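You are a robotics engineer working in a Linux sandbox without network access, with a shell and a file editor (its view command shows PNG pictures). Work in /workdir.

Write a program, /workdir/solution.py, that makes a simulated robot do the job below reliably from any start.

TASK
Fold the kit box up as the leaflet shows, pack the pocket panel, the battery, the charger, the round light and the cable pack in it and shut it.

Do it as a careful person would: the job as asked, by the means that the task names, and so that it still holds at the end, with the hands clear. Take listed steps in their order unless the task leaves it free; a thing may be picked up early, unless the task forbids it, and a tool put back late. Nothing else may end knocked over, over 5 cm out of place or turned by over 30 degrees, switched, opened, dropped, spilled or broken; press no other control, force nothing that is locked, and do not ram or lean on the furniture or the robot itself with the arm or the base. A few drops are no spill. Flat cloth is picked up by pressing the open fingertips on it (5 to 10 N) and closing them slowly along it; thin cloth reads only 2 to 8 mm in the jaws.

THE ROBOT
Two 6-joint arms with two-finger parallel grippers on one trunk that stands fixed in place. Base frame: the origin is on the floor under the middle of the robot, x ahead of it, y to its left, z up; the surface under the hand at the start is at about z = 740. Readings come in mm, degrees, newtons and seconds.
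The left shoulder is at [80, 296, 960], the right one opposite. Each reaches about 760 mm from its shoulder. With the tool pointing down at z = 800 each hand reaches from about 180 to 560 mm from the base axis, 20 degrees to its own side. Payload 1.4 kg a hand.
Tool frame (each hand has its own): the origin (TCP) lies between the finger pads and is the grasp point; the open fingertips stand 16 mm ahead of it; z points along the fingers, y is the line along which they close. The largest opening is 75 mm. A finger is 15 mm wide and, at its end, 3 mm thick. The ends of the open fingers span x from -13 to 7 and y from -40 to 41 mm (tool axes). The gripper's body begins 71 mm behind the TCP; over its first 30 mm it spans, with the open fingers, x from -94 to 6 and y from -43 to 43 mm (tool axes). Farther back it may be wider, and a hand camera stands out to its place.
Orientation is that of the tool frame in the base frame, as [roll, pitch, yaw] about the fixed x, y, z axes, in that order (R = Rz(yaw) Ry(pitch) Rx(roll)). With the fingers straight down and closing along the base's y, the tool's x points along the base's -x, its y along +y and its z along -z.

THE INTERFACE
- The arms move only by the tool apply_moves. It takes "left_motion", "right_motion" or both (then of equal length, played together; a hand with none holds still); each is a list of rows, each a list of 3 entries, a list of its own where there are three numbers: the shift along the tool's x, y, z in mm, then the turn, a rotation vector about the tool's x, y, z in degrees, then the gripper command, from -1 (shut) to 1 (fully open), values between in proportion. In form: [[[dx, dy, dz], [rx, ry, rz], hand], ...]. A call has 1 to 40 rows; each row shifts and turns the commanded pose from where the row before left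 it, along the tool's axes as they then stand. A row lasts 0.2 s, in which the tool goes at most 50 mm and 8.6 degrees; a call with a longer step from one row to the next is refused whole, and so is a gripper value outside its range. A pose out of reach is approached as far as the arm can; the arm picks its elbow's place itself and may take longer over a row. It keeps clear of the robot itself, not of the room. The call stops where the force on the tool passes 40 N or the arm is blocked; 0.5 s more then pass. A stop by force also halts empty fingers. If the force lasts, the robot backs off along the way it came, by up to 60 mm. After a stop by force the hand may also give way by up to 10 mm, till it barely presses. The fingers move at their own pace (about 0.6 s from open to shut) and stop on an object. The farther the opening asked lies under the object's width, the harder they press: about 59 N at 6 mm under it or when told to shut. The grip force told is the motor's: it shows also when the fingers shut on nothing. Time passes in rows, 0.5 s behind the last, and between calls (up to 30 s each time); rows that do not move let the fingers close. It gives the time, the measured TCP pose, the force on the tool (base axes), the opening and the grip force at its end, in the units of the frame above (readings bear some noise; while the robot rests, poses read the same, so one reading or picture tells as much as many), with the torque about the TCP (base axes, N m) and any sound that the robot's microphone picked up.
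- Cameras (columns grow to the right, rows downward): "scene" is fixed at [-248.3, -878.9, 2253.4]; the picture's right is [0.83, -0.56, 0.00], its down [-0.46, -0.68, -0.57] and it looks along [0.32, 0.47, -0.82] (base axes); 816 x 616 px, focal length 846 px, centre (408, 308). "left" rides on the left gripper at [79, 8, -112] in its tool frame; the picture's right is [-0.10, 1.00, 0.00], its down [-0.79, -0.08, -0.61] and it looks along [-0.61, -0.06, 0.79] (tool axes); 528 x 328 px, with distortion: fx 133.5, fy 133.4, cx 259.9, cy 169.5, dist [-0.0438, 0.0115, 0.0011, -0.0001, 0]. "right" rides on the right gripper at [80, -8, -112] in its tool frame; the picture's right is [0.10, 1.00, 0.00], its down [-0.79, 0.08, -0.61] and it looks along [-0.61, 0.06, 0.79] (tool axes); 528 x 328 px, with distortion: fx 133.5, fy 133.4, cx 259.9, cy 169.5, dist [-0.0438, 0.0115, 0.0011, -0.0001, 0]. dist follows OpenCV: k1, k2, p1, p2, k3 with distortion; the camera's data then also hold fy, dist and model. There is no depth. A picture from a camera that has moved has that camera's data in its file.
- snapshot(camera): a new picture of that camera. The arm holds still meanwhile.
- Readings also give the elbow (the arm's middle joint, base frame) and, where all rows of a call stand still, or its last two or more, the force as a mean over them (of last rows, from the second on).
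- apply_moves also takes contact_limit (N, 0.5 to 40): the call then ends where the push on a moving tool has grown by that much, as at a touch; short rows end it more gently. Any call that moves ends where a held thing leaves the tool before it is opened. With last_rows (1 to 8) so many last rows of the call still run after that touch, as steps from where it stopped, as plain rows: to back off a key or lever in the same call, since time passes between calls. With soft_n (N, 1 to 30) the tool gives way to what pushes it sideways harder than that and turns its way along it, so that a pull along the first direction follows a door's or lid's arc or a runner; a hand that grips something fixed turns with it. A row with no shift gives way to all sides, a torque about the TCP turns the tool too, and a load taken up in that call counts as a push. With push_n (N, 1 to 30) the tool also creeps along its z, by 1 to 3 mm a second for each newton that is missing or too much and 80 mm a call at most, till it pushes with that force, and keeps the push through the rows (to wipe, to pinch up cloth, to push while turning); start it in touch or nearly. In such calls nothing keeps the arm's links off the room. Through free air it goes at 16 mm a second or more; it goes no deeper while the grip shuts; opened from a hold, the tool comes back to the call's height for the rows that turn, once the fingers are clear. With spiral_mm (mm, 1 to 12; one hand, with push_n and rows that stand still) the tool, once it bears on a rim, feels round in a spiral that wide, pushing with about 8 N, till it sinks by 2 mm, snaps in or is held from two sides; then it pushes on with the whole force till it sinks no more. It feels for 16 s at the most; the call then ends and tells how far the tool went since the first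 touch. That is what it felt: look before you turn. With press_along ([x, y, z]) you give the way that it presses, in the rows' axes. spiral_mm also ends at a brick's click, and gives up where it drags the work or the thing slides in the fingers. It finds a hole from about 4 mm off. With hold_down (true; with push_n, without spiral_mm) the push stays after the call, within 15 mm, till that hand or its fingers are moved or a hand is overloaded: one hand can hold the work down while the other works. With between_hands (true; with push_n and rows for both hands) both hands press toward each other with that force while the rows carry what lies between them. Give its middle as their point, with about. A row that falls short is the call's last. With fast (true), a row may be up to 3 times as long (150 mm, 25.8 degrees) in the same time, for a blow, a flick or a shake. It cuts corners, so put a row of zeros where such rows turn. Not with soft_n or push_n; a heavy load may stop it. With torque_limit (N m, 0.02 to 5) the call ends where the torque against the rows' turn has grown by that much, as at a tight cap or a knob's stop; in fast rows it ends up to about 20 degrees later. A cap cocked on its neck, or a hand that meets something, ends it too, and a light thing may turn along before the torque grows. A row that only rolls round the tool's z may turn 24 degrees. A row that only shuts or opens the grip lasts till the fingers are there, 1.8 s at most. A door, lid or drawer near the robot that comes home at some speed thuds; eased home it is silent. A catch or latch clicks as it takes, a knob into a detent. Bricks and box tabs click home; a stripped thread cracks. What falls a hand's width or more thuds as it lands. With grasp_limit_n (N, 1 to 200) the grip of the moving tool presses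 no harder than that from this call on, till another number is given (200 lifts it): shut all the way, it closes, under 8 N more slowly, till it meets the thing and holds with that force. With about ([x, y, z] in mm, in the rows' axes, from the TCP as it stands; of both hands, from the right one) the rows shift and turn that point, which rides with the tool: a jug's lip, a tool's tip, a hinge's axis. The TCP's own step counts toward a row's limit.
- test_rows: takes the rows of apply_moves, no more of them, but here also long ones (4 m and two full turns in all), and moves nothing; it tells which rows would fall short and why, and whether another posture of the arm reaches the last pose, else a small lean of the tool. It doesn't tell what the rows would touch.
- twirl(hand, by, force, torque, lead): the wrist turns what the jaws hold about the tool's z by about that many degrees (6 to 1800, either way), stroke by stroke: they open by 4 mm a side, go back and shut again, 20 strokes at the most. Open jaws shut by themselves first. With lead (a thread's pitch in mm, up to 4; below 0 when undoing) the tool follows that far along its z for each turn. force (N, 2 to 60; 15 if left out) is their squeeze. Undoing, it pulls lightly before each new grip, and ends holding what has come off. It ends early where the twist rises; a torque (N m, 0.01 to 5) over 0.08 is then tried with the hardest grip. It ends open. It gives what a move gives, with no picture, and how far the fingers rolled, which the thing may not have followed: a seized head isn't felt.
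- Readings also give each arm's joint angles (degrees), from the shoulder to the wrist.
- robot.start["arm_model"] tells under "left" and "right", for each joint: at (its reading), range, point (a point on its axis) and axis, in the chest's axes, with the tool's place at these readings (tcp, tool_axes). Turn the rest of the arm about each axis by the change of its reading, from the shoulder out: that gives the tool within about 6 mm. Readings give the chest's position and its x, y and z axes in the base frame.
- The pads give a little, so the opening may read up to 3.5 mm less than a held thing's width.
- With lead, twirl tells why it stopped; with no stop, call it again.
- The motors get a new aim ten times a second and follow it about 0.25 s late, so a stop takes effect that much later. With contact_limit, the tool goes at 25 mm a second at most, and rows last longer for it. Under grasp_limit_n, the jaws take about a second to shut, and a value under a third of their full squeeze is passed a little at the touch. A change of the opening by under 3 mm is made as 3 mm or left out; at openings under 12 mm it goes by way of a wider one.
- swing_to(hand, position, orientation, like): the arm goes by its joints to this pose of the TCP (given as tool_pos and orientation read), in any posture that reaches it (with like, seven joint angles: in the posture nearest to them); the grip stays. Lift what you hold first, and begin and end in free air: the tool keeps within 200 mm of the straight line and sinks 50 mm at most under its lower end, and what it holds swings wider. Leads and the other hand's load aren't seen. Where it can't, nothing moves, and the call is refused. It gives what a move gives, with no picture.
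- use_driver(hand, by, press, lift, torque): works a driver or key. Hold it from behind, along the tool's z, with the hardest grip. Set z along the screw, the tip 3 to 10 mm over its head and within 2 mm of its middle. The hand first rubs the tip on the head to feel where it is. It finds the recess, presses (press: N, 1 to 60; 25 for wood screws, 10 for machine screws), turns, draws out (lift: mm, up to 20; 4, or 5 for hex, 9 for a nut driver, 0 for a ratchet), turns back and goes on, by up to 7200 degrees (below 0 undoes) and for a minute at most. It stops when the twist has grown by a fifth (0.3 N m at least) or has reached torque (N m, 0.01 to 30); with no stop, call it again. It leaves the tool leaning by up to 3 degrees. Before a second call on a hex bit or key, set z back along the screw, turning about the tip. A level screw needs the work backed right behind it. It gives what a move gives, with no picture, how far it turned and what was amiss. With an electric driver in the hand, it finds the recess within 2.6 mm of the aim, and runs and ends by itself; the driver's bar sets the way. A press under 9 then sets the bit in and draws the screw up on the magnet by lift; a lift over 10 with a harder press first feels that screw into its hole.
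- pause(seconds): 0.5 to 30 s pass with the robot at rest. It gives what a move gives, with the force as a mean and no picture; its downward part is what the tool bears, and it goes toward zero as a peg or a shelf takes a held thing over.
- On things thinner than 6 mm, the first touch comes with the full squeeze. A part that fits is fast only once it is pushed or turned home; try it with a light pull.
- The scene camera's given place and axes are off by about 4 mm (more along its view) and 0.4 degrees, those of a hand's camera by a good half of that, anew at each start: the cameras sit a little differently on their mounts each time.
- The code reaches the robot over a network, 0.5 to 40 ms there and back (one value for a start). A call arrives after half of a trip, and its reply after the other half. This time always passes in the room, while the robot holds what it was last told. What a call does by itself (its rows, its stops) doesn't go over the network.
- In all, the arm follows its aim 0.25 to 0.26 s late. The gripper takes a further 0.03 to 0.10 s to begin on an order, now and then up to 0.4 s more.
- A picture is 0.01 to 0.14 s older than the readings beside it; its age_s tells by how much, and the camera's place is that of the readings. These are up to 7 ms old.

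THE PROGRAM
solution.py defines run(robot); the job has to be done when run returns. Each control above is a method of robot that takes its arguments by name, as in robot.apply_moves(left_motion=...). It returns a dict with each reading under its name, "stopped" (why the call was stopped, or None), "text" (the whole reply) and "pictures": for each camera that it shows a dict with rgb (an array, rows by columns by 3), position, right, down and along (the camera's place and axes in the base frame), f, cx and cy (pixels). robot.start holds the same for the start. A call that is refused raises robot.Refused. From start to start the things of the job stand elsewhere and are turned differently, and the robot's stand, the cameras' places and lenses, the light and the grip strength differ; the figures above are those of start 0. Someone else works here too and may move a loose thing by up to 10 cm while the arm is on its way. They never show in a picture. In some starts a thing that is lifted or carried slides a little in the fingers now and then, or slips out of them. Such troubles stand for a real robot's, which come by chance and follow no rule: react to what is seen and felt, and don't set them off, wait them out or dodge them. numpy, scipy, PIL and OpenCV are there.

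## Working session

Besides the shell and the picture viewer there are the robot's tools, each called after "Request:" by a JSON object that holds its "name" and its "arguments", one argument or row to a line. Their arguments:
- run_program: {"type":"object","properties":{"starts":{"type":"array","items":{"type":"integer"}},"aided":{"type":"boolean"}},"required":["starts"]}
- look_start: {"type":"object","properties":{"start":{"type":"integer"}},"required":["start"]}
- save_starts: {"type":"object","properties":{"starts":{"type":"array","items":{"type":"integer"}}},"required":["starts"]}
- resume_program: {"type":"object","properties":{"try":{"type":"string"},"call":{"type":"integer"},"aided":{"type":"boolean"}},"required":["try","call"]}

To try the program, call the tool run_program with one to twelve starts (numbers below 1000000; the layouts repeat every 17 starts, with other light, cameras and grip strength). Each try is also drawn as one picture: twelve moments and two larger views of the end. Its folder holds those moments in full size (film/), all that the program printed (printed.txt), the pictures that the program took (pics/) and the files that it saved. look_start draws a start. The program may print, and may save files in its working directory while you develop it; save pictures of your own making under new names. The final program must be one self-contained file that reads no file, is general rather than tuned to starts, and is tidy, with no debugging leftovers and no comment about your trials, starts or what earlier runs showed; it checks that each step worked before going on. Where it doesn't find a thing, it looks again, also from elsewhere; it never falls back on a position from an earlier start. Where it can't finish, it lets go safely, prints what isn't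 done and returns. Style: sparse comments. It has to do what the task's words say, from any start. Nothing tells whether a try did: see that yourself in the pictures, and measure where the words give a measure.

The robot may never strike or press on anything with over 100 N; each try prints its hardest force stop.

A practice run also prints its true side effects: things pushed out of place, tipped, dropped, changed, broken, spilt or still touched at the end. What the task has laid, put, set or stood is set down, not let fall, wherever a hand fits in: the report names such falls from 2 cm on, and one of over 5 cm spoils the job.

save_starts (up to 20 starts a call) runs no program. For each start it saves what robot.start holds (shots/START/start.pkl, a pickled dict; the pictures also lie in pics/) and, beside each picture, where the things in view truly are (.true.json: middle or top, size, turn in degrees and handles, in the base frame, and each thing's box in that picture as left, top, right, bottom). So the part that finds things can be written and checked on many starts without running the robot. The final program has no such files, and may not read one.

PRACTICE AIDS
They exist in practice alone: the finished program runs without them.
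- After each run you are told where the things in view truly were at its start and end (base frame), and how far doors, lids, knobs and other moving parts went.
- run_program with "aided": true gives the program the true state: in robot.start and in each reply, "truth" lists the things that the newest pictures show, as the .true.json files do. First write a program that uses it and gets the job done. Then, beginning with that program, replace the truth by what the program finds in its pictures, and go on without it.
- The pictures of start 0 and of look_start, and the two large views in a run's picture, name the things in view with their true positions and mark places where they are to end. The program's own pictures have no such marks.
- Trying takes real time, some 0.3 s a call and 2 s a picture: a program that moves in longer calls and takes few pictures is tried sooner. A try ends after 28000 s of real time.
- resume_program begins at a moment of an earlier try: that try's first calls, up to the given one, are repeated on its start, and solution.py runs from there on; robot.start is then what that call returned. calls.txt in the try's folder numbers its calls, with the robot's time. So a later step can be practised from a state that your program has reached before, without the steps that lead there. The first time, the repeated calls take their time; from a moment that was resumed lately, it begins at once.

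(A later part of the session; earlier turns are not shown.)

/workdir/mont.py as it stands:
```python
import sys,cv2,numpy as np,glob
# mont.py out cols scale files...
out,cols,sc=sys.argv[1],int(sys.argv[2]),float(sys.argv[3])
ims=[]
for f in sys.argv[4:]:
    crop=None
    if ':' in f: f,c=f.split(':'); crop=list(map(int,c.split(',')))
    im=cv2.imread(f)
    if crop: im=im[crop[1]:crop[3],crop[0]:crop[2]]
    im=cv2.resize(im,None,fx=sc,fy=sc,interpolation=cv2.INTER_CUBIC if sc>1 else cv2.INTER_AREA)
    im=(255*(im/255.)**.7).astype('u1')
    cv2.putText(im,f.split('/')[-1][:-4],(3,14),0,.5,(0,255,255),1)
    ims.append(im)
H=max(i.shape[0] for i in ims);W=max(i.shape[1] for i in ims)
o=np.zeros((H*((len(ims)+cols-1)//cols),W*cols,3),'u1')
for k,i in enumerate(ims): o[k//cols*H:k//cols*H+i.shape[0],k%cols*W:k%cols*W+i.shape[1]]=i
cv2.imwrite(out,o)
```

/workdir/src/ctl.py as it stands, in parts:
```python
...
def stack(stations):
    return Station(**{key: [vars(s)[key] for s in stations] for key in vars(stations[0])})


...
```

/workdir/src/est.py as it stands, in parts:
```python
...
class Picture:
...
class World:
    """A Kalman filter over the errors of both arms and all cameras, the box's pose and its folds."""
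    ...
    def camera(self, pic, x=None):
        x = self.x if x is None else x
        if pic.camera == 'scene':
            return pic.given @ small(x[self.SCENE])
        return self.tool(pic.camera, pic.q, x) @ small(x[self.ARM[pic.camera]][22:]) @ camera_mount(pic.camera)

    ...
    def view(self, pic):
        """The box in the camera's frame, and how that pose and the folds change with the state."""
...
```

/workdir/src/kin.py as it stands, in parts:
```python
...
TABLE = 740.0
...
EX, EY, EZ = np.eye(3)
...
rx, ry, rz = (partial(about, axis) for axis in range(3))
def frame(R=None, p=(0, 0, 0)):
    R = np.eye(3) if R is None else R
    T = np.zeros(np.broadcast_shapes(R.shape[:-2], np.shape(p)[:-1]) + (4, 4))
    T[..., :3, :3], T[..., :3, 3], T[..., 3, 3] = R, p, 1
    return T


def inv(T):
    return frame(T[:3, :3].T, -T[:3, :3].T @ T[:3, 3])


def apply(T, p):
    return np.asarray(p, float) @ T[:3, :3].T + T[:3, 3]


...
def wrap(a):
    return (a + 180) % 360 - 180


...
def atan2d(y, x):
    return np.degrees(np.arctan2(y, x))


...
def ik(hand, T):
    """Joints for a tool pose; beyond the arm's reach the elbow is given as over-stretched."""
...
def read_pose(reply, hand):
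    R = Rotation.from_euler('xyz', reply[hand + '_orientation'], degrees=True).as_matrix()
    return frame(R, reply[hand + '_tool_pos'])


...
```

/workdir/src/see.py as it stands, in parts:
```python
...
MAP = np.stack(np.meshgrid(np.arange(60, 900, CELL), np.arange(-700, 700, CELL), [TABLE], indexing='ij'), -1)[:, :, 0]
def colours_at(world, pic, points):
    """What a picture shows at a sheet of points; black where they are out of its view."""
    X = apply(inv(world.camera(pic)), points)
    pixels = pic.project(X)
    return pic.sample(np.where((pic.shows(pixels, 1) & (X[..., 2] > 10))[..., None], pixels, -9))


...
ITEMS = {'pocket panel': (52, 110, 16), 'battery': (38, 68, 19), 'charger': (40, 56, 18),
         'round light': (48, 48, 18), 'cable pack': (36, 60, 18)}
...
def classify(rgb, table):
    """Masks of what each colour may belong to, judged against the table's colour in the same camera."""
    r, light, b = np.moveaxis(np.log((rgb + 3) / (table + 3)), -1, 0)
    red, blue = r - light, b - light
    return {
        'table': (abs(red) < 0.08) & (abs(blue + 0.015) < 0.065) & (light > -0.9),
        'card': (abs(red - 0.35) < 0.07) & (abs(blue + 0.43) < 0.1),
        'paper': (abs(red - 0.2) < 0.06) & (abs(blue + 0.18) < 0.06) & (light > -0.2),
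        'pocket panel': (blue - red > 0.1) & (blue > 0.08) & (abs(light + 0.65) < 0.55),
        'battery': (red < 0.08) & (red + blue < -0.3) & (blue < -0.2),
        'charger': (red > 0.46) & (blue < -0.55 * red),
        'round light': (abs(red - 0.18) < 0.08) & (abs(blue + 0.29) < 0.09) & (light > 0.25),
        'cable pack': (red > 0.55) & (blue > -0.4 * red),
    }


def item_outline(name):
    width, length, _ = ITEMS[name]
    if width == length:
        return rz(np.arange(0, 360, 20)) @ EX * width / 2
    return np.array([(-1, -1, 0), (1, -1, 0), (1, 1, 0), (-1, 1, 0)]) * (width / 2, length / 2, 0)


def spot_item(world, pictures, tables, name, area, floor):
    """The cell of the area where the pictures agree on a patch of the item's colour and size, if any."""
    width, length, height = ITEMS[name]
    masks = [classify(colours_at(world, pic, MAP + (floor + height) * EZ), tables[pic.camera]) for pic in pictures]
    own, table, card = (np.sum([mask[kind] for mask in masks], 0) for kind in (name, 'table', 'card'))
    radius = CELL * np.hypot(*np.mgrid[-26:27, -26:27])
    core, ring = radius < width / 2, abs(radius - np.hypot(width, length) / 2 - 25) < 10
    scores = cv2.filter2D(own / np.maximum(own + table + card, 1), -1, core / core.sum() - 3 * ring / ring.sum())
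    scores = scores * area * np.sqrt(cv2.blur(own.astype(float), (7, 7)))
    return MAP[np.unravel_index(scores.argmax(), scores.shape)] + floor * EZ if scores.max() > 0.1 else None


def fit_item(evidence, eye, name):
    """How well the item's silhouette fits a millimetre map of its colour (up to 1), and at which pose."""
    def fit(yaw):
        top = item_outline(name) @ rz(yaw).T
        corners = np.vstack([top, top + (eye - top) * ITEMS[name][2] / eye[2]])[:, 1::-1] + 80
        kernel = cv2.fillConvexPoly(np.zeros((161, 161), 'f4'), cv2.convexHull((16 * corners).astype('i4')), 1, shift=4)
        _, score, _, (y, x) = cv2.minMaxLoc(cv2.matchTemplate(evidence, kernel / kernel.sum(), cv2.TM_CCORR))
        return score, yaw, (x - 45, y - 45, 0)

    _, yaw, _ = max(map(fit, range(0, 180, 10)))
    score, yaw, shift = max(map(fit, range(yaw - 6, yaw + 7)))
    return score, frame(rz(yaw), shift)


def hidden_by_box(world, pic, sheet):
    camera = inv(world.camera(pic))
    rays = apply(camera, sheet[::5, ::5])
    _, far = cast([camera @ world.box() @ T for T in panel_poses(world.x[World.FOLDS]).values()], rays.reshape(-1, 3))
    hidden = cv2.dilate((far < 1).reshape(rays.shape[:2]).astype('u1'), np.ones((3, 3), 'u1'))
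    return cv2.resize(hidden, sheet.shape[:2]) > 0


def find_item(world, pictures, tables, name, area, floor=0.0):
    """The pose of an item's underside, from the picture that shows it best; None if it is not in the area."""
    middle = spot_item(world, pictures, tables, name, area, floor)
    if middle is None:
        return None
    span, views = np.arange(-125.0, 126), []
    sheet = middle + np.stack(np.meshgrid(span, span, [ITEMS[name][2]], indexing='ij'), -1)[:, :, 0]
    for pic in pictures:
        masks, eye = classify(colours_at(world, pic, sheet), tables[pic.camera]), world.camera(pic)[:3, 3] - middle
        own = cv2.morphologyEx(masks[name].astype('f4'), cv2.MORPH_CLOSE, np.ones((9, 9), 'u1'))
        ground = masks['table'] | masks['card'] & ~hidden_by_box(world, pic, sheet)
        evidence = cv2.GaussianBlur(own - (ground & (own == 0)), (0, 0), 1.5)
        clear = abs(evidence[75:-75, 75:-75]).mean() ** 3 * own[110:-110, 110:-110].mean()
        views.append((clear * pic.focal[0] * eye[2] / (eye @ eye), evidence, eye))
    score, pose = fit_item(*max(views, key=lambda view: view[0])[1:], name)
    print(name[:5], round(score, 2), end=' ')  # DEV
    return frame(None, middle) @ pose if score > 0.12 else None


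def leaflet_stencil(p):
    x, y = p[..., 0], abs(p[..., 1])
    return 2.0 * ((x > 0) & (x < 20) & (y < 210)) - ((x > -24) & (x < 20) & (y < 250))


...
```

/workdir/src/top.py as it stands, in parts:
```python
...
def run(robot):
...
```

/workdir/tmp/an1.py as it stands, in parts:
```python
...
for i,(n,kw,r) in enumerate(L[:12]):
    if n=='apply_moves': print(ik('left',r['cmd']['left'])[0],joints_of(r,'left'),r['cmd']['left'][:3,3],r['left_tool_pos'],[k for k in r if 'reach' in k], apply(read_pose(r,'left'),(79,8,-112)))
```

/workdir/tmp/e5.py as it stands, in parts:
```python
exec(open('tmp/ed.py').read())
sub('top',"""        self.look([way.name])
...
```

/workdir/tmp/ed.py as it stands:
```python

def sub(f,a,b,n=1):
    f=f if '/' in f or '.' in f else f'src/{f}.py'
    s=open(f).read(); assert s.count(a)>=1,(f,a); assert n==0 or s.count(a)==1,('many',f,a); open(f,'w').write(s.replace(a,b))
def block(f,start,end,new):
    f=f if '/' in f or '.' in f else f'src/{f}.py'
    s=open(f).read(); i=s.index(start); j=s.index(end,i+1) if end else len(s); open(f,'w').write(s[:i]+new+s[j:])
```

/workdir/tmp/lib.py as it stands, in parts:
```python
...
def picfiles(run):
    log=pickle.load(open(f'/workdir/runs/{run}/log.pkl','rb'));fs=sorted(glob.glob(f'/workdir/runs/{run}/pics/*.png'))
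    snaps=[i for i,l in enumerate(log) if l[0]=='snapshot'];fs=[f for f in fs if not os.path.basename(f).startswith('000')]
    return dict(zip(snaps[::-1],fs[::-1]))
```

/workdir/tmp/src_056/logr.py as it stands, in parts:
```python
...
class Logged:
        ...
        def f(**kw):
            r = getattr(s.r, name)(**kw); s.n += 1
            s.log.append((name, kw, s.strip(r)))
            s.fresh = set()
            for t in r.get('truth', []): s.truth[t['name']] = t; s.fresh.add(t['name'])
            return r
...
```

View /workdir/tmp/m.png

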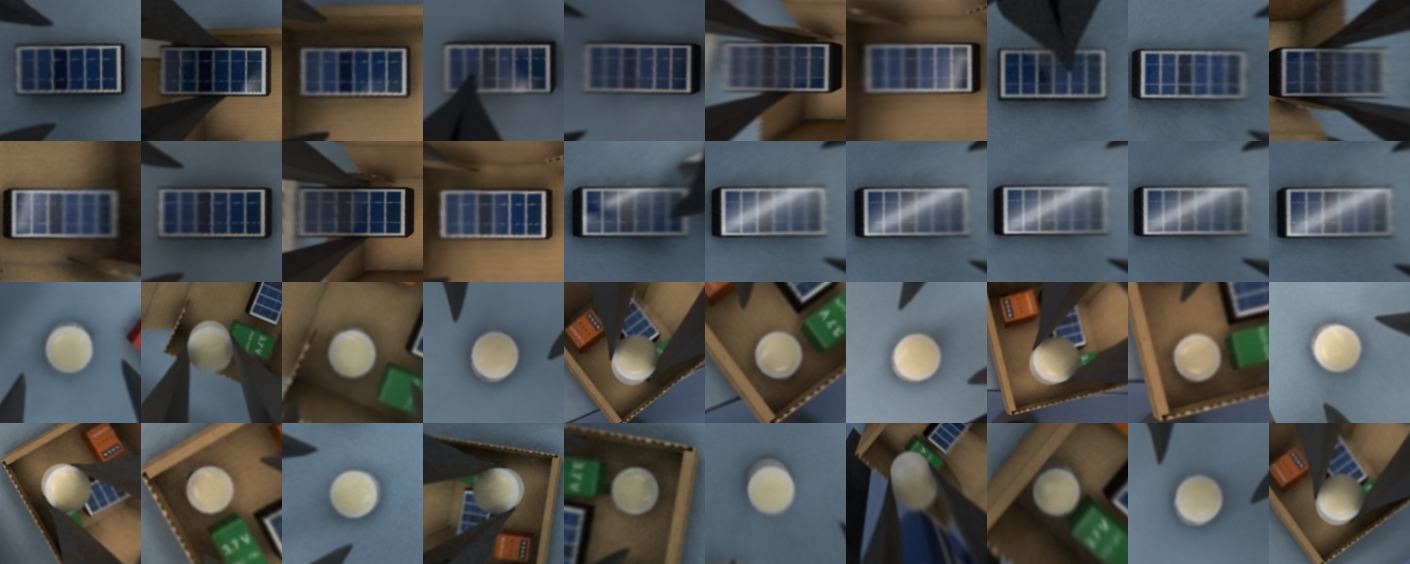

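```bash
cd /workdir; cat > tmp/e6.py <<'EOF'
exec(open('tmp/ed.py').read())
sub('see',"(abs(red - 0.18) < 0.08) & (abs(blue + 0.29) < 0.09) & (light > 0.25)","(abs(red - 0.19) < 0.08) & (abs(blue + 0.3) < 0.1) & (light > np.where(blue < -1.37 * red, -0.4, 0.3))")
block('see',"def fit_item(","def hidden_by_box",'''def best_turn(match):
    """The best score of a match over all turns of an item and all places in a millimetre map, and that pose."""
    def fit(yaw):
        scores = match(yaw)
        _, score, _, (y, x) = cv2.minMaxLoc(scores)
        return score, yaw, (x - len(scores) // 2, y - len(scores) // 2, 0)

    _, yaw, _ = max(map(fit, range(0, 180, 6)))
    score, yaw, shift = max(map(fit, range(yaw - 4, yaw + 5)))
    return score, frame(rz(yaw), shift)


def match_silhouette(evidence, eye, name, yaw):
    top = item_outline(name) @ rz(yaw).T
    corners = np.vstack([top, top + (eye - top) * ITEMS[name][2] / eye[2]])[:, 1::-1] + 80
    kernel = cv2.fillConvexPoly(np.zeros((161, 161), 'f4'), cv2.convexHull((16 * corners).astype('i4')), 1, shift=4)
    return cv2.matchTemplate(evidence, kernel / kernel.sum(), cv2.TM_CCORR)


def ridges(grey):
    return np.clip(cv2.GaussianBlur(grey, (0, 0), 1.2) - cv2.GaussianBlur(grey, (0, 0), 3.5), -0.15, 0.15)


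def match_cells(seen, yaw):
    """The pocket panel is matched by the white lines round its cells, as glare can wash its colour out."""
    x, y = np.moveaxis(abs(np.moveaxis(np.mgrid[-62:63, -62:63], 0, -1) @ rz(yaw)[:2, :2]), -1, 0)
    kernel = ridges(((x < 53.5) & (y < 24.5) & ((y > 22) | (x > 50.5) | ((x + 0.8) % 17.2 < 1.6))).astype('f4'))
    return cv2.matchTemplate(seen, kernel / np.square(kernel).sum(), cv2.TM_CCORR)


''')
block('see',"def find_item(","def leaflet_stencil",'''def find_item(world, pictures, tables, name, area, floor=0.0, guess=None):
    """The pose of an item's underside, from the picture that shows it best; None if it is not in the area."""
    middle = spot_item(world, pictures, tables, name, area, floor)
    if middle is None and guess is None:
        return None
    middle = np.array([*(guess if middle is None else middle)[:2], TABLE + floor])
    span, views = np.arange(-125.0, 126), []
    sheet = middle + np.stack(np.meshgrid(span, span, [ITEMS[name][2]], indexing='ij'), -1)[:, :, 0]
    for pic in pictures:
        rgb, eye = colours_at(world, pic, sheet), world.camera(pic)[:3, 3] - middle
        if name == 'pocket panel':
            score, pose = best_turn(partial(match_cells, ridges(np.log(rgb[..., 0] + 20))))
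            views.append((score, score, pose))
        else:
            masks = classify(rgb, tables[pic.camera])
            own = cv2.morphologyEx(masks[name].astype('f4'), cv2.MORPH_CLOSE, np.ones((9, 9), 'u1'))
            ground = masks['table'] | masks['card'] & ~hidden_by_box(world, pic, sheet)
            evidence = cv2.GaussianBlur(own - (ground & (own == 0)), (0, 0), 1.5)
            score, pose = best_turn(partial(match_silhouette, evidence, eye, name))
            views.append((score * abs(evidence[75:-75, 75:-75]).mean() ** 3 * pic.focal[0] * eye[2] / (eye @ eye), score, pose))
    _, score, pose = max(views, key=lambda view: view[0])
    print(name[:5], round(score, 2), end=' ')  # DEV
    return frame(None, middle) @ pose if score > 0.3 else None


''')
sub('pack',"name, area, floor)\n","name, area, floor, near)\n")
EOF
python3 tmp/e6.py; cat > tmp/v2.py <<'EOF'
exec(open('tmp/lib.py').read())
import io,contextlib
S=pickle.load(open('tmp/sights.pkl','rb'));R={}
rng=np.random.default_rng(0)
for o in S:
    w=World();w.x=o['x'];pic=Picture(o['h'],o['data'],o['q']);name=o['name']
    near=o['true']+rng.uniform(-12,12,3);reach={'table':140,'held':50,'box':60}[o['kind']];floor=o['true'][2]-ITEMS[name][2]/2-740
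    def go(near,reach):
        b=io.StringIO()
        with contextlib.redirect_stdout(b): T=find_item(w,[pic],o['tc'],name,o['top']&(np.linalg.norm((MAP-near)[...,:2],axis=-1)<reach),floor,near)
        return T,float(b.getvalue().split()[1])
    T,s=go(near,reach)
    _,s0=go(near+rz(rng.uniform(0,360))@EX*190,40)
    e=(99,99) if T is None else (np.linalg.norm(T[:2,3]-o['true'][:2]+(2.5,0)),abs(wrap(2*(atan2d(T[1,0],T[0,0])-o['yaw'])))/2*(name[0]!='r'))
    R.setdefault((name,o['kind']),[]).append((s,s0,*e))
    if e[0]>6 or e[1]>4 or s0>.25: print(o['id'],name,o['kind'],s,s0,np.round(e))
for k,v in sorted(R.items()): v=np.array(v);print(k,'min score',v[:,0].min(),'null',v[:,1].max(),'err',v[:,2:].mean(0),v[:,2:].max(0))
EOF
python3 tmp/v2.py
```

```text
053_40#221 pocket panel table 0.49 0.16 [ 1. 89.]
053_40#227 pocket panel held 0.45 0.17 [ 1. 90.]
053_40#231 pocket panel box 0.55 0.13 [ 2. 90.]
053_40#255 charger box 0.91 0.0 [8. 3.]
056_53#245 pocket panel table 0.51 0.17 [ 3. 89.]
056_53#249 pocket panel table 0.55 0.08 [ 3. 89.]
056_53#255 pocket panel held 0.44 0.14 [15. 90.]
056_53#259 pocket panel box 0.48 0.2 [ 3. 89.]
056_53#283 charger box 0.88 0.0 [11.  2.]
056_60#268 pocket panel table 0.5 0.17 [ 2. 90.]
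056_60#272 pocket panel table 0.48 0.09 [ 5. 89.]
056_60#278 pocket panel held 0.42 0.16 [20. 90.]
056_60#282 pocket panel box 0.41 0.18 [ 5. 90.]
056_60#302 charger held 0.9 0.0 [8. 0.]
056_66#240 pocket panel table 0.61 0.17 [ 4. 90.]
056_66#246 pocket panel held 0.43 0.16 [ 3. 90.]
056_66#250 pocket panel box 0.51 0.24 [ 4. 90.]
058_52#269 pocket panel table 0.42 0.07 [ 4. 90.]
058_52#273 pocket panel table 0.3 0.16 [99 99]
058_52#295 pocket panel table 0.3 0.1 [ 3. 90.]
058_52#317 pocket panel table 0.28 0.09 [99 99]
058_52#339 pocket panel table 0.27 0.17 [99 99]
058_52#361 pocket panel table 0.37 0.15 [ 3. 90.]
058_52#383 pocket panel table 0.31 0.1 [ 4. 90.]
058_54#211 pocket panel table 0.6 0.19 [ 5. 90.]
058_54#215 pocket panel table 0.6 0.09 [ 4. 89.]
058_54#221 pocket panel held 0.37 0.16 [ 2. 88.]
058_54#225 pocket panel box 0.44 0.16 [ 2. 89.]
058_54#239 charger table 0.92 0.0 [14.  1.]
058_56#254 pocket panel table 0.55 0.17 [ 3. 90.]
058_56#260 pocket panel held 0.43 0.09 [ 3. 89.]
058_56#264 pocket panel box 0.53 0.05 [ 2. 90.]
058_58#234 pocket panel table 0.52 0.18 [ 3. 89.]
058_58#238 pocket panel table 0.57 0.1 [ 3. 89.]
058_58#244 pocket panel held 0.48 0.22 [ 5. 90.]
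058_58#248 pocket panel box 0.52 0.07 [ 3. 90.]
058_58#280 round light held 0.3 0.0 [11.  0.]
058_63#226 pocket panel table 0.58 0.15 [ 4. 90.]
058_63#232 pocket panel held 0.48 0.14 [ 1. 89.]
058_63#236 pocket panel box 0.53 0.18 [ 1. 90.]
058_63#238 pocket panel table 0.48 0.07 [ 0. 90.]
058_63#244 pocket panel held 0.47 0.13 [ 2. 89.]
058_63#248 pocket panel box 0.51 0.17 [ 1. 90.]
058_63#320 cable pack box 0.92 0.0 [7. 1.]
('battery', 'box') min score 0.85 null 0.0 err [2.5 1.2] [3.4 2. ]
('battery', 'held') min score 0.77 null 0.0 err [2.5 1.4] [4.7 2. ]
('battery', 'table') min score 0.82 null 0.0 err [2.9 0.6] [5.2 2. ]
('cable pack', 'box') min score 0.89 null 0.0 err [4.  0.7] [7.2 1. ]
('cable pack', 'held') min score 0.86 null 0.0 err [1.9 1.1] [4. 3.]
('cable pack', 'table') min score 0.89 null 0.0 err [2.5 0.8] [3.6 2. ]
('charger', 'box') min score 0.88 null 0.0 err [4.9 1. ] [11.3  3. ]
('charger', 'held') min score 0.83 null 0.0 err [3.6 0.4] [7.8 1. ]
('charger', 'table') min score 0.75 null 0.0 err [3.2 1.1] [13.8  2. ]
('pocket panel', 'box') min score 0.41 null 0.24 err [ 2.7 89.8] [ 4.7 90. ]
('pocket panel', 'held') min score 0.37 null 0.22 err [ 5.8 89.4] [19.8 90. ]
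('pocket panel', 'table') min score 0.27 null 0.19 err [17.6 91. ] [99. 99.]
('round light', 'box') min score 0.35 null 0.0 err [2.1 0. ] [4. 0.]
('round light', 'held') min score 0.3 null 0.0 err [4.5 0. ] [10.7  0. ]
('round light', 'table') min score 0.41 null 0.0 err [2.4 0. ] [4.6 0. ]
```

```bash
cd /workdir; sed -i 's/    x, y = np.moveaxis(abs(np.moveaxis(np.mgrid/    y, x = np.moveaxis(abs(np.moveaxis(np.mgrid/' src/see.py; cat > tmp/v3.py <<'EOF'
exec(open('tmp/lib.py').read())
import io,contextlib
S=pickle.load(open('tmp/sights.pkl','rb'));P=[]
for o in S:
    w=World();w.x=o['x'];pic=Picture(o['h'],o['data'],o['q']);name=o['name']
    if name[0]!='p' or o['kind']=='held':continue
    floor=o['true'][2]-ITEMS[name][2]/2-740
    with contextlib.redirect_stdout(io.StringIO()): T=find_item(w,[pic],o['tc'],name,o['top']&False,floor,o['true'])
    if T is None: continue
    if apply(inv(T),w.camera(pic)[:3,3])[1]<0: T=T@frame(rz(180))
    span=np.arange(-64,65.);P.append(np.log(colours_at(w,pic,apply(T,np.stack(np.meshgrid(span,span,[16],indexing='ij'),-1)[:,:,0]))[...,0]+20))
m=np.mean(P,0);f=lambda a:' '.join(f'{v:.0f}' for v in (a-3.5)*10)
print('x 0..32',f(m[64:97,20:108].mean(1)));print('y 0..64',f(m[46:82,64:].mean(0)));print('y 0..-64',f(m[46:82,64::-1].mean(0)))
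EOF
python3 tmp/v3.py
```

```text
x 0..32 7 7 7 7 7 7 7 7 7 8 8 8 7 7 7 7 7 7 8 9 11 13 14 13 10 8 8 9 10 10 10 10 10
y 0..64 11 11 10 8 7 6 6 6 6 6 6 6 6 6 7 9 12 12 11 8 6 5 5 5 4 4 4 4 4 5 5 8 11 12 12 9 6 4 4 4 4 4 4 4 4 3 4 5 9 13 15 16 15 12 6 3 2 2 3 3 5 6 7 8 9
y 0..-64 11 10 8 7 6 6 6 6 6 6 6 6 7 8 9 10 10 10 9 8 7 6 6 6 6 6 6 6 7 7 8 9 9 9 8 8 7 6 6 6 5 5 5 6 6 7 8 10 11 12 12 12 11 10 9 8 8 8 8 8 8 8 8 8 8
```

```bash
cd /workdir; cat > tmp/e7.py <<'EOF'
exec(open('tmp/ed.py').read())
sub('see',"""    kernel = ridges(((x < 53.5) & (y < 24.5) & ((y > 22) | (x > 50.5) | ((x + 0.8) % 17.2 < 1.6))).astype('f4'))
""","""    zones = (x > 26) | (y > 55.5), (x > 23.7) | (y > 53.3), (x > 20.5) | (y > 48.5) | ((y + 1) % 16.5 < 2)
    kernel = ridges(np.select(zones, (0.1, -0.1, 0.5)).astype('f4'))
""")
sub('see',"    y, x = np.moveaxis(abs(","    x, y = np.moveaxis(abs(")
EOF
python3 tmp/e7.py; python3 tmp/v2.py | grep -E "panel"; sed -n "/MARK battery/,/FAILED/p" runs/058_start54/out.txt | sed -E 's/\| est.*//; s/ +/ /g' | cut -c1-150
```

```text
056_60#282 pocket panel box 0.91 0.26 [5. 0.]
056_66#250 pocket panel box 1.07 0.28 [4. 0.]
('pocket panel', 'box') min score 0.91 null 0.28 err [2.6 0.2] [4.7 1. ]
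('pocket panel', 'held') min score 0.75 null 0.25 err [2.6 0.2] [4. 1.]
('pocket panel', 'table') min score 0.72 null 0.24 err [3.3 0.2] [5.4 1. ]
MARK battery 237
GRIP charger left 5.6 40 -24
charg 0.92 562s sight [653. 185. 740. 69.] true [642.0, 182.0, 749.0] -112.0 #239 b333,69,14 F [-6. 2.5 -1.3] w75
564s around [-5. 1.3 -0.9] #240 b333,69,14 F [-5.1 1.4 1. ] w75
!! 241 stopped in row 10 (left hand): the force on the tool passed its limit at 40 N (the readings are from after the stop); the commanded pose is now
Trying again, as a hand was held up.
!! 242 stopped in row 3 (left hand): the force on the tool passed its limit at 40 N (the readings are from after the stop); the commanded pose is now 
!! 246 stopped in row 3 (left hand): the force on the tool passed its limit at 40 N (the readings are from after the stop); the commanded pose is now 
FAILED an arm was held up on its way ['do', 'recover', 'travel']
```

```bash
cd /workdir; python3 - <<'EOF'
exec(open('tmp/ed.py').read())
sub('see',"if score > 0.3 else None","if score > (0.5 if name == 'pocket panel' else 0.22) else None")
exec(open('tmp/lib.py').read())
import subprocess
p=picfiles('058_start54');log=pickle.load(open('runs/058_start54/log.pkl','rb'))
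for n in (238,240,241,242,246):
    r=log[n][2];print(n,r['left_tool_pos'],r['left_orientation'],r['left_ft_force'],r['left_torque'],r['cmd']['left'][:3,3],ik('left',read_pose(r,'left'))-ik('left',r['cmd']['left']))
print(read_pose(log[238][2],'left'))
print(sorted(glob.glob('runs/058_start54/film/*'))[-3:])
subprocess.run(['python3','mont.py','tmp/m.png','2','1',p[239],sorted(glob.glob('runs/058_start54/film/*'))[-1]])
EOF
```

```text
238 [638.0, 185.3, 821.7] [-176.8, 29.8, 162.0] [-6.4, 0.9, -1.3] [-0.01, -0.03, 0.04] [639.7 184.7 822.8] [ 0.1 -0.8  1.7 -1.  -0.1  0.2]
240 [649.9, 181.6, 772.2] [-177.1, 29.0, 160.1] [-5.3, 0.0, 1.0] [0.01, 0.06, 0.06] [653.9 180.7 773. ] [-0.  -0.4  0.8  0.5  0.3  0.4]
241 [643.0, 182.0, 789.4] [-176.6, 27.2, 159.8] [6.9, -0.7, -1.0] [0.02, 0.05, 0.02] [654.1 180.8 808. ] [-0.1 -0.1  3.7 -0.8 -0.  -0. ]
242 [638.8, 182.3, 781.7] [-176.5, 26.1, 159.8] [6.4, -1.3, -0.7] [0.0, 0.05, 0.05] [643.  182.  789.4] [-0.1  0.4  0.7  0.   0.1 -0. ]
246 [623.4, 180.4, 790.2] [-176.2, 22.8, 159.8] [-23.0, 4.3, -2.6] [-0.01, -0.03, 0.0] [307.  184.8 952.3] [ 14.5  64.5 -70.3 -16.1  -7.5  -9. ]
[[ -0.8   0.3   0.5 638. ]
 [  0.3   0.9  -0.2 185.3]
 [ -0.5  -0.   -0.9 821.7]
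 [  0.    0.    0.    1. ]]
['runs/058_start54/film/09_378s.png', 'runs/058_start54/film/10_470s.png', 'runs/058_start54/film/11_575s.png']
```

View /workdir/tmp/m.png

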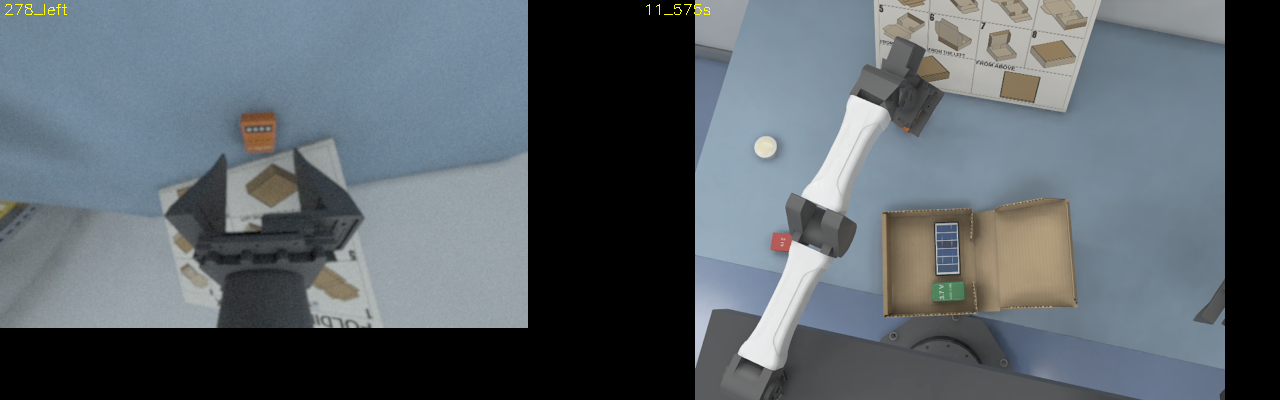

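```bash
cd /workdir && wc -l src/*.py && cat mk.py && cat exp/all.py && cat sum.sh sh3.sh dry.sh
```

```text
    30 src/base0.py
    96 src/box.py
   162 src/ctl.py
    51 src/dev.py
   276 src/est.py
   155 src/fold.py
   178 src/job.py
   139 src/kin.py
    33 src/logr.py
   133 src/move.py
   119 src/pack.py
   150 src/plan.py
   178 src/see.py
    99 src/top.py
   275 src/ways.py
  2074 total
import sys,pickle,glob,os
# mk.py exp.py [run mark]
st=None
if len(sys.argv)>2:
    f=glob.glob(f'runs/{sys.argv[2]}*/marks.pkl')[0]
    n,st=pickle.load(open(f,'rb'))[sys.argv[3]];print('resume',os.path.dirname(f),'at call',n)
parts=[f for f in ['kin','box','est','see','ctl','plan','ways','job','move','fold','pack','top','logr','dev'] if os.path.exists(f'src/{f}.py')]
s=''.join(open(f'src/{f}.py').read() for f in parts)+f'\nSTATE={st!r}\n'+open(sys.argv[1]).read()
compile(s,'solution.py','exec');open('solution.py','w').write(s)
def main(d):
    d.do()
for d in runs/$1*; do echo "== ${d#runs/}"; grep -E "MARK|Trying|FAILED|PLACE|real|Error|REGAIN|route|!!|DRAG|Not done" $d/out.txt | sed -E 's/.*MARK //; s/Trying again, as/TRY/; s/ +/ /g; s/ -?0\.( -?0\.)+//; s/\.([] ])/\1/g' | tr '\n' ';' | cut -c1-${2:-900}; echo; done
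# sh3.sh run from to [width]
sed -n "/$2/,/$3/p" runs/$1/out.txt | grep -v -E "s held |MARK" | sed -E 's/\| est \[[^]]*\]/|/; s/(front|top|inner|side.|.ear.)=(8|9)[0-9]~[0-9]+ ?//g; s/ +/ /g; s/\[ /[/g; s/\.([] ])/\1/g; s/ \]/]/g' | cut -c1-${4:-150}
timeout 578 python3 tmp/dry.py "$1" | sed -E 's/ +/ /g; s/\.([] ])/\1/g; s/side/s/g; s/fear/f/g; s/bear/b/g; s/wing/w/g'
```

```bash
cd /workdir && cat src/top.py src/move.py
```

```text
STAGES = (('side+', 'side-'), ('fear+', 'fear-', 'bear+', 'bear-'), ('front',), ('wing+', 'wing-'), ('flap',), ('back',),
          tuple(ITEMS), ('lid',))
# The least angle at which a fold that is let go counts as made, and the step after which it cannot be mended.
ENOUGH = {'side': (80, 'front'), 'fear': (72, 'front'), 'bear': (80, 'back'), 'wing': (87, 'back'), 'flap': (57, 'back'),
          'back': (22, 'lid'), 'lid': (86, None)}
STEP_NAMES = {'side': 'raising the sides', 'fear': 'turning the front ears in', 'bear': 'turning the back ears in',
              'fron': 'locking the front wall', 'wing': "folding the lid's wings", 'flap': "folding the lid's flap",
              'back': 'raising the back wall', 'lid': 'shutting the lid'}


class Job(Packer):
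    def left_to_do(self):
        """The steps still open, stage by stage."""
        for name in CREASES:
            least, lock = ENOUGH.get(name[:4], (None, None))
            if least and self.world.fold(name) >= least:
                self.finished.add(name)
            elif least and self.world.fold(name) < least - 4 and lock not in self.finished:
                self.finished.discard(name)
        return [names for stage in STAGES if (names := [name for name in stage if name not in self.finished])]

    def plan(self, names):
        plans = []
        for name in names:
            plans.append(self.choose(name))
            if plans[-1][0] < AWKWARD:
                break
        return min(plans, key=lambda plan: plan[0])

    def fold_next(self, names, later):
        plan = self.plan(names)
        for _ in range(3):
            if plan[0] < AWKWARD or not self.relocate([names, *later], lambda trial: trial.plan(names)[0], plan[0]):
                break
            plan = self.plan(names)
        if plan[0] > 45:
            raise Failed('the hands find no room')
        way = self.prepare(plan)
        {Lift: self.fold_flat, Twist: self.fold_ear, Roll: self.fold_front, Rear: self.fold_back, Shut: self.fold_lid}[type(way)](way)
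        self.withdraw()
        self.look([way.name])
        if not later:
            self.travel(REST)
            self.world.loosen(2, 1, 3)
            self.look([way.name], (*HANDS, 'scene'))
        self.mark(way.name)  # DEV

    def pack_next(self, names, later):
        name = names[0]
        if name not in self.items:
            self.seek(name)
        else:
            pose = self.items[name]
            cost, self.hand, taking, leaving, cramped = self.choose_grip(name, pose)
            print('GRIP', name, self.hand, round(cost, 1), taking.width, taking.lean)  # DEV
            if cost < 25:
                if self.take(name, taking.station):
                    self.stow(name, leaving.station)
            elif cramped < 20 or not self.relocate([names, *later], lambda trial: trial.choose_grip(name, pose)[-1], cramped):
                self.draw_nearer(name)
        if name in self.items:
            self.check_packed(name)
        self.mark(name)  # DEV

    def recover(self, names):
        self.let_go()
        self.world.loosen(8, 2, 4)
        self.travel(mirrored(VIEWS[0]))
        related = {'fear': ['side+', 'side-'], 'bear': ['side+', 'side-'], 'fron': ['top', 'inner'], 'back': ['lid'], 'lid': ['back']}
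        self.look(2 * [name for name in names + related.get(names[0][:4], []) if name in CREASES], (*HANDS, 'scene'))

    def do(self):
        if self.table_top is None:  # DEV
            self.survey()
            self.mark('cal')  # DEV
        tries = Counter()
        while stages := self.left_to_do():
            names, packing = stages[0], stages[0][0] in ITEMS
            tries[tuple(names)] += 1
            if tries[tuple(names)] > (12 if packing else 4):
                raise Failed('a step keeps failing')
            try:
                (self.pack_next if packing else self.fold_next)(names, stages[1:])
            except Failed as trouble:
                print(f'Trying again, as {trouble}.')
                self.recover(names)


def run(robot):
    job = Job(robot)
    try:
        job.do()
        print('The box is folded, packed and shut.')
    except Failed as trouble:
        job.let_go()
        steps = [STEP_NAMES.get(name[:4], f'packing the {name}') for names in job.left_to_do() for name in names]
        print(f'Stopped, as {trouble}. Not done: {", ".join(dict.fromkeys(steps))}.')


AWKWARD = 5.0


class Mover(Worker):
    """Shifts the box on the table to where the hands can work on it."""

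    def choose_touches(self, goal):
        """For each hand a station on the flat blank, such that both can drag it to the goal."""
        touches = Station(BLANK_SPOTS[:, None, None] + np.outer((0, 70), EZ), HOLD_TURNS[:, None], 0)
        options = []
        for hand in HANDS:
            costs, balls = zip(*[hardship(self.world, hand, touches.within(T), self.things()) for T in (self.world.box(), goal)])
            costs, balls = np.max(costs, (0, 3)) + np.square(HOLD_TILTS / 30), np.concatenate(balls, 2)
            options.append([(costs[i, j], balls[i, j], Station(spot, HOLD_TURNS[j], 0))
                            for i, spot in enumerate(BLANK_SPOTS) for j in np.argsort(costs[i])[:6]])
        pairs = [(a[0] + b[0] + shortfall(np.linalg.norm(a[2].place - b[2].place), 250), a, b) for a, b in product(*options)]
        best = (45, None)
        for cost, a, b in sorted(pairs, key=lambda pair: pair[0]):
            if cost < best[0]:
                cost += 2 * shortfall(room_between(a[1], b[1]).min(), 45)
                best = min(best, (cost, dict(zip(HANDS, (a[2], b[2])))), key=lambda pair: pair[0])
        if not best[1]:
            raise Failed('the hands find no room to shift the box')
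        print('TOUCH', round(best[0]), *[s.place[:2] for s in best[1].values()])  # DEV
        return best[1]

    def slide(self, goal):
        """Drag the flat blank under the shut fingertips of both hands."""
        touches, paths = self.choose_touches(goal), {}
        self.approach({hand: s.raised(70) for hand, s in touches.items()})
        box = self.world.box()
        self.move({hand: [s.within(box) for s in (touch.raised(10), touch, touch.but(force=-6 * EZ))]
                   for hand, touch in touches.items()})
        for hand, touch in touches.items():
            touch = touch.but(place=touch.place + self.arms.miss(hand) @ box[:3, :3])
            way = touch.within(goal).place - touch.within(box).place
            force = 4.5 * way / max(np.linalg.norm(way), 10) - 7 * EZ
            paths[hand] = [touch.within(between(box, goal, t)).but(force=force) for t in np.linspace(0, 1, 5)]
        self.move(paths, 8)
        self.note('slid', *[self.arms.miss(h).round() for h in HANDS], *[self.arms.force(h).round() for h in HANDS])  # DEV
        self.world.put_box(between(box, goal, 0.7))
        self.world.loosen(12, 4)

    def tow(self, goal, walls):
        """Move the box by one of these raised walls."""
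        grips, extra, plans = [], [], []
        for wall, along, flip, lean in product(walls, (-45, 0, 45), (-1, 1), (0, -15, 15, -30, 30)):
            grips.append(Station(PANELS[wall][1] + (0, along, 26), rz(90 * flip) @ ry(lean) @ DOWN, 36))
            extra.append(abs(lean) / 10 + along / 60)
        stations = stack([stack([grip, grip.raised(50)]) for grip in grips])
        for hand in HANDS:
            costs = extra + np.max([hardship(self.world, hand, stations.within(T), self.with_box_at(T).obstacles(walls))[0]
                                    for T in (self.world.box(), goal)], (0, 2))
            plans.append((costs.min(), hand, costs.argmin()))
        cost, self.hand, best = min(plans)
        grip, shut = grips[best], grips[best].but(opening=0)
        print('TOUCH', round(cost), self.hand, grip.place)  # DEV
        if cost > 45:
            raise Failed('the hands find no room to shift the box')
        self.approach({self.hand: grip.raised(50)})
        if self.work(grip.raised(30), grip, step=12)[2] > 7:
            raise Failed('a finger came down on the wall')
        way = inv(self.world.box()) @ goal
        self.work(*[shut] * 5, *[shut.within(between(np.eye(4), way, t)) for t in (0.3, 0.7, 1)], *[grip.within(way)] * 4, step=12)
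        self.note('slid', self.arms.miss(self.hand))  # DEV
        self.world.put_box(goal)
        self.world.loosen(6, 3)

    def with_box_at(self, pose):
        trial = copy(self)
        trial.world = deepcopy(self.world)
        trial.world.put_box(pose)
        return trial

    def free_places(self):
        """Poses to which the box can be slid without meeting anything, and where the table bears it."""
        box, things = self.world.box(), cKDTree(self.things())
        facing = np.sign(box[1, 1])
        x, y, yaw = np.mgrid[250:461:14, -70:211:20, -32:33:8].reshape(3, -1)
        poses = frame(rz(yaw + 90 - 90 * facing), np.c_[x, facing * y, 0 * x + TABLE])
        rim = np.vstack([apply(T, RIMS[name]) for name, T in panel_poses(self.world.x[World.FOLDS]).items()])

        def room(T):
            points = apply(T, rim)
            return min(things.query(points, distance_upper_bound=20)[0].min(), (points[rim[:, 2] > 40, 0] - 162).min(initial=20))

        least = min(room(box) - 1, 6)
        return [T for T in poses if apply(T, [(0, 0, 0), (0, -230, 0)])[:, 0].min() > self.world.table_edge + 65
                and room(T) > 12 and all(room(between(box, T, t)) > least for t in (0.15, 0.35, 0.55, 0.8))]

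    def good_places(self, stages):
        """Poses of the box, in the order of how far the hands get there with the steps of these stages."""
        world, poses = deepcopy(self.world), self.free_places()
        merit = np.array([-np.dot(gap(world.box(), T), (0.01, 0.04)) for T in poses])
        alive = np.arange(len(poses))
        for stage in stages:
            worst = np.zeros(len(alive))
            for name in stage if len(alive) else ():
                ways = [way for way in ways_for(world, name) if way.cost < (6 if 'ear' in name else 3)]
                stations = stack([stack(way.sketch()) for way in ways])
                stations = stack([stations.within(poses[i]) for i in alive])
                costs = [hardship(world, hand, stations, self.things())[0].max(2) + [way.cost for way in ways]
                         for hand in ([nearer_hand(self.items[name])] if name in self.items else HANDS)]
                costs = np.min(costs, (0, 2))
                merit[alive] += np.interp(costs, (0, 2 * AWKWARD, 50), (14, 4, 0)) * (0.4 if name in ITEMS else 1)
                worst = np.maximum(worst, costs)
            for name in set(stage) & set(CREASES):
                world.expect(name, 37 if name == 'back' else 90, 1)
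                for ear in ('fear', 'bear') if 'side' in name else ():
                    world.expect(ear + name[-1], EAR_SPLAY, 1)
            alive = alive[worst < 1.5 * AWKWARD]
            alive = alive[np.argsort(-merit[alive])[:120]]
        return [poses[i] for i in np.argsort(-merit)]

    def relocate(self, stages, cost_of, cost):
        """Shift the box to where the next step costs less than now, and many later ones are easy. False if it is best left."""
        cost, goal = min(cost - 2, 45), None
        for pose in self.good_places(stages)[:12]:
            cost, goal = min((cost, goal), (cost_of(self.with_box_at(pose)), pose), key=lambda pair: pair[0])
            if goal is pose and cost < 0.8 * AWKWARD:
                break
        if goal is None:
            return False
        print('PLACE', round(cost), np.r_[goal[:2, 3], atan2d(goal[1, 0], goal[0, 0])].round())  # DEV
        if walls := [name for name in ('side+', 'side-') if self.world.fold(name) > 75]:
            self.tow(goal, walls)
        else:
            self.slide(goal)
        self.withdraw()
        self.look(cameras=(*HANDS, 'scene'))
        return True
```

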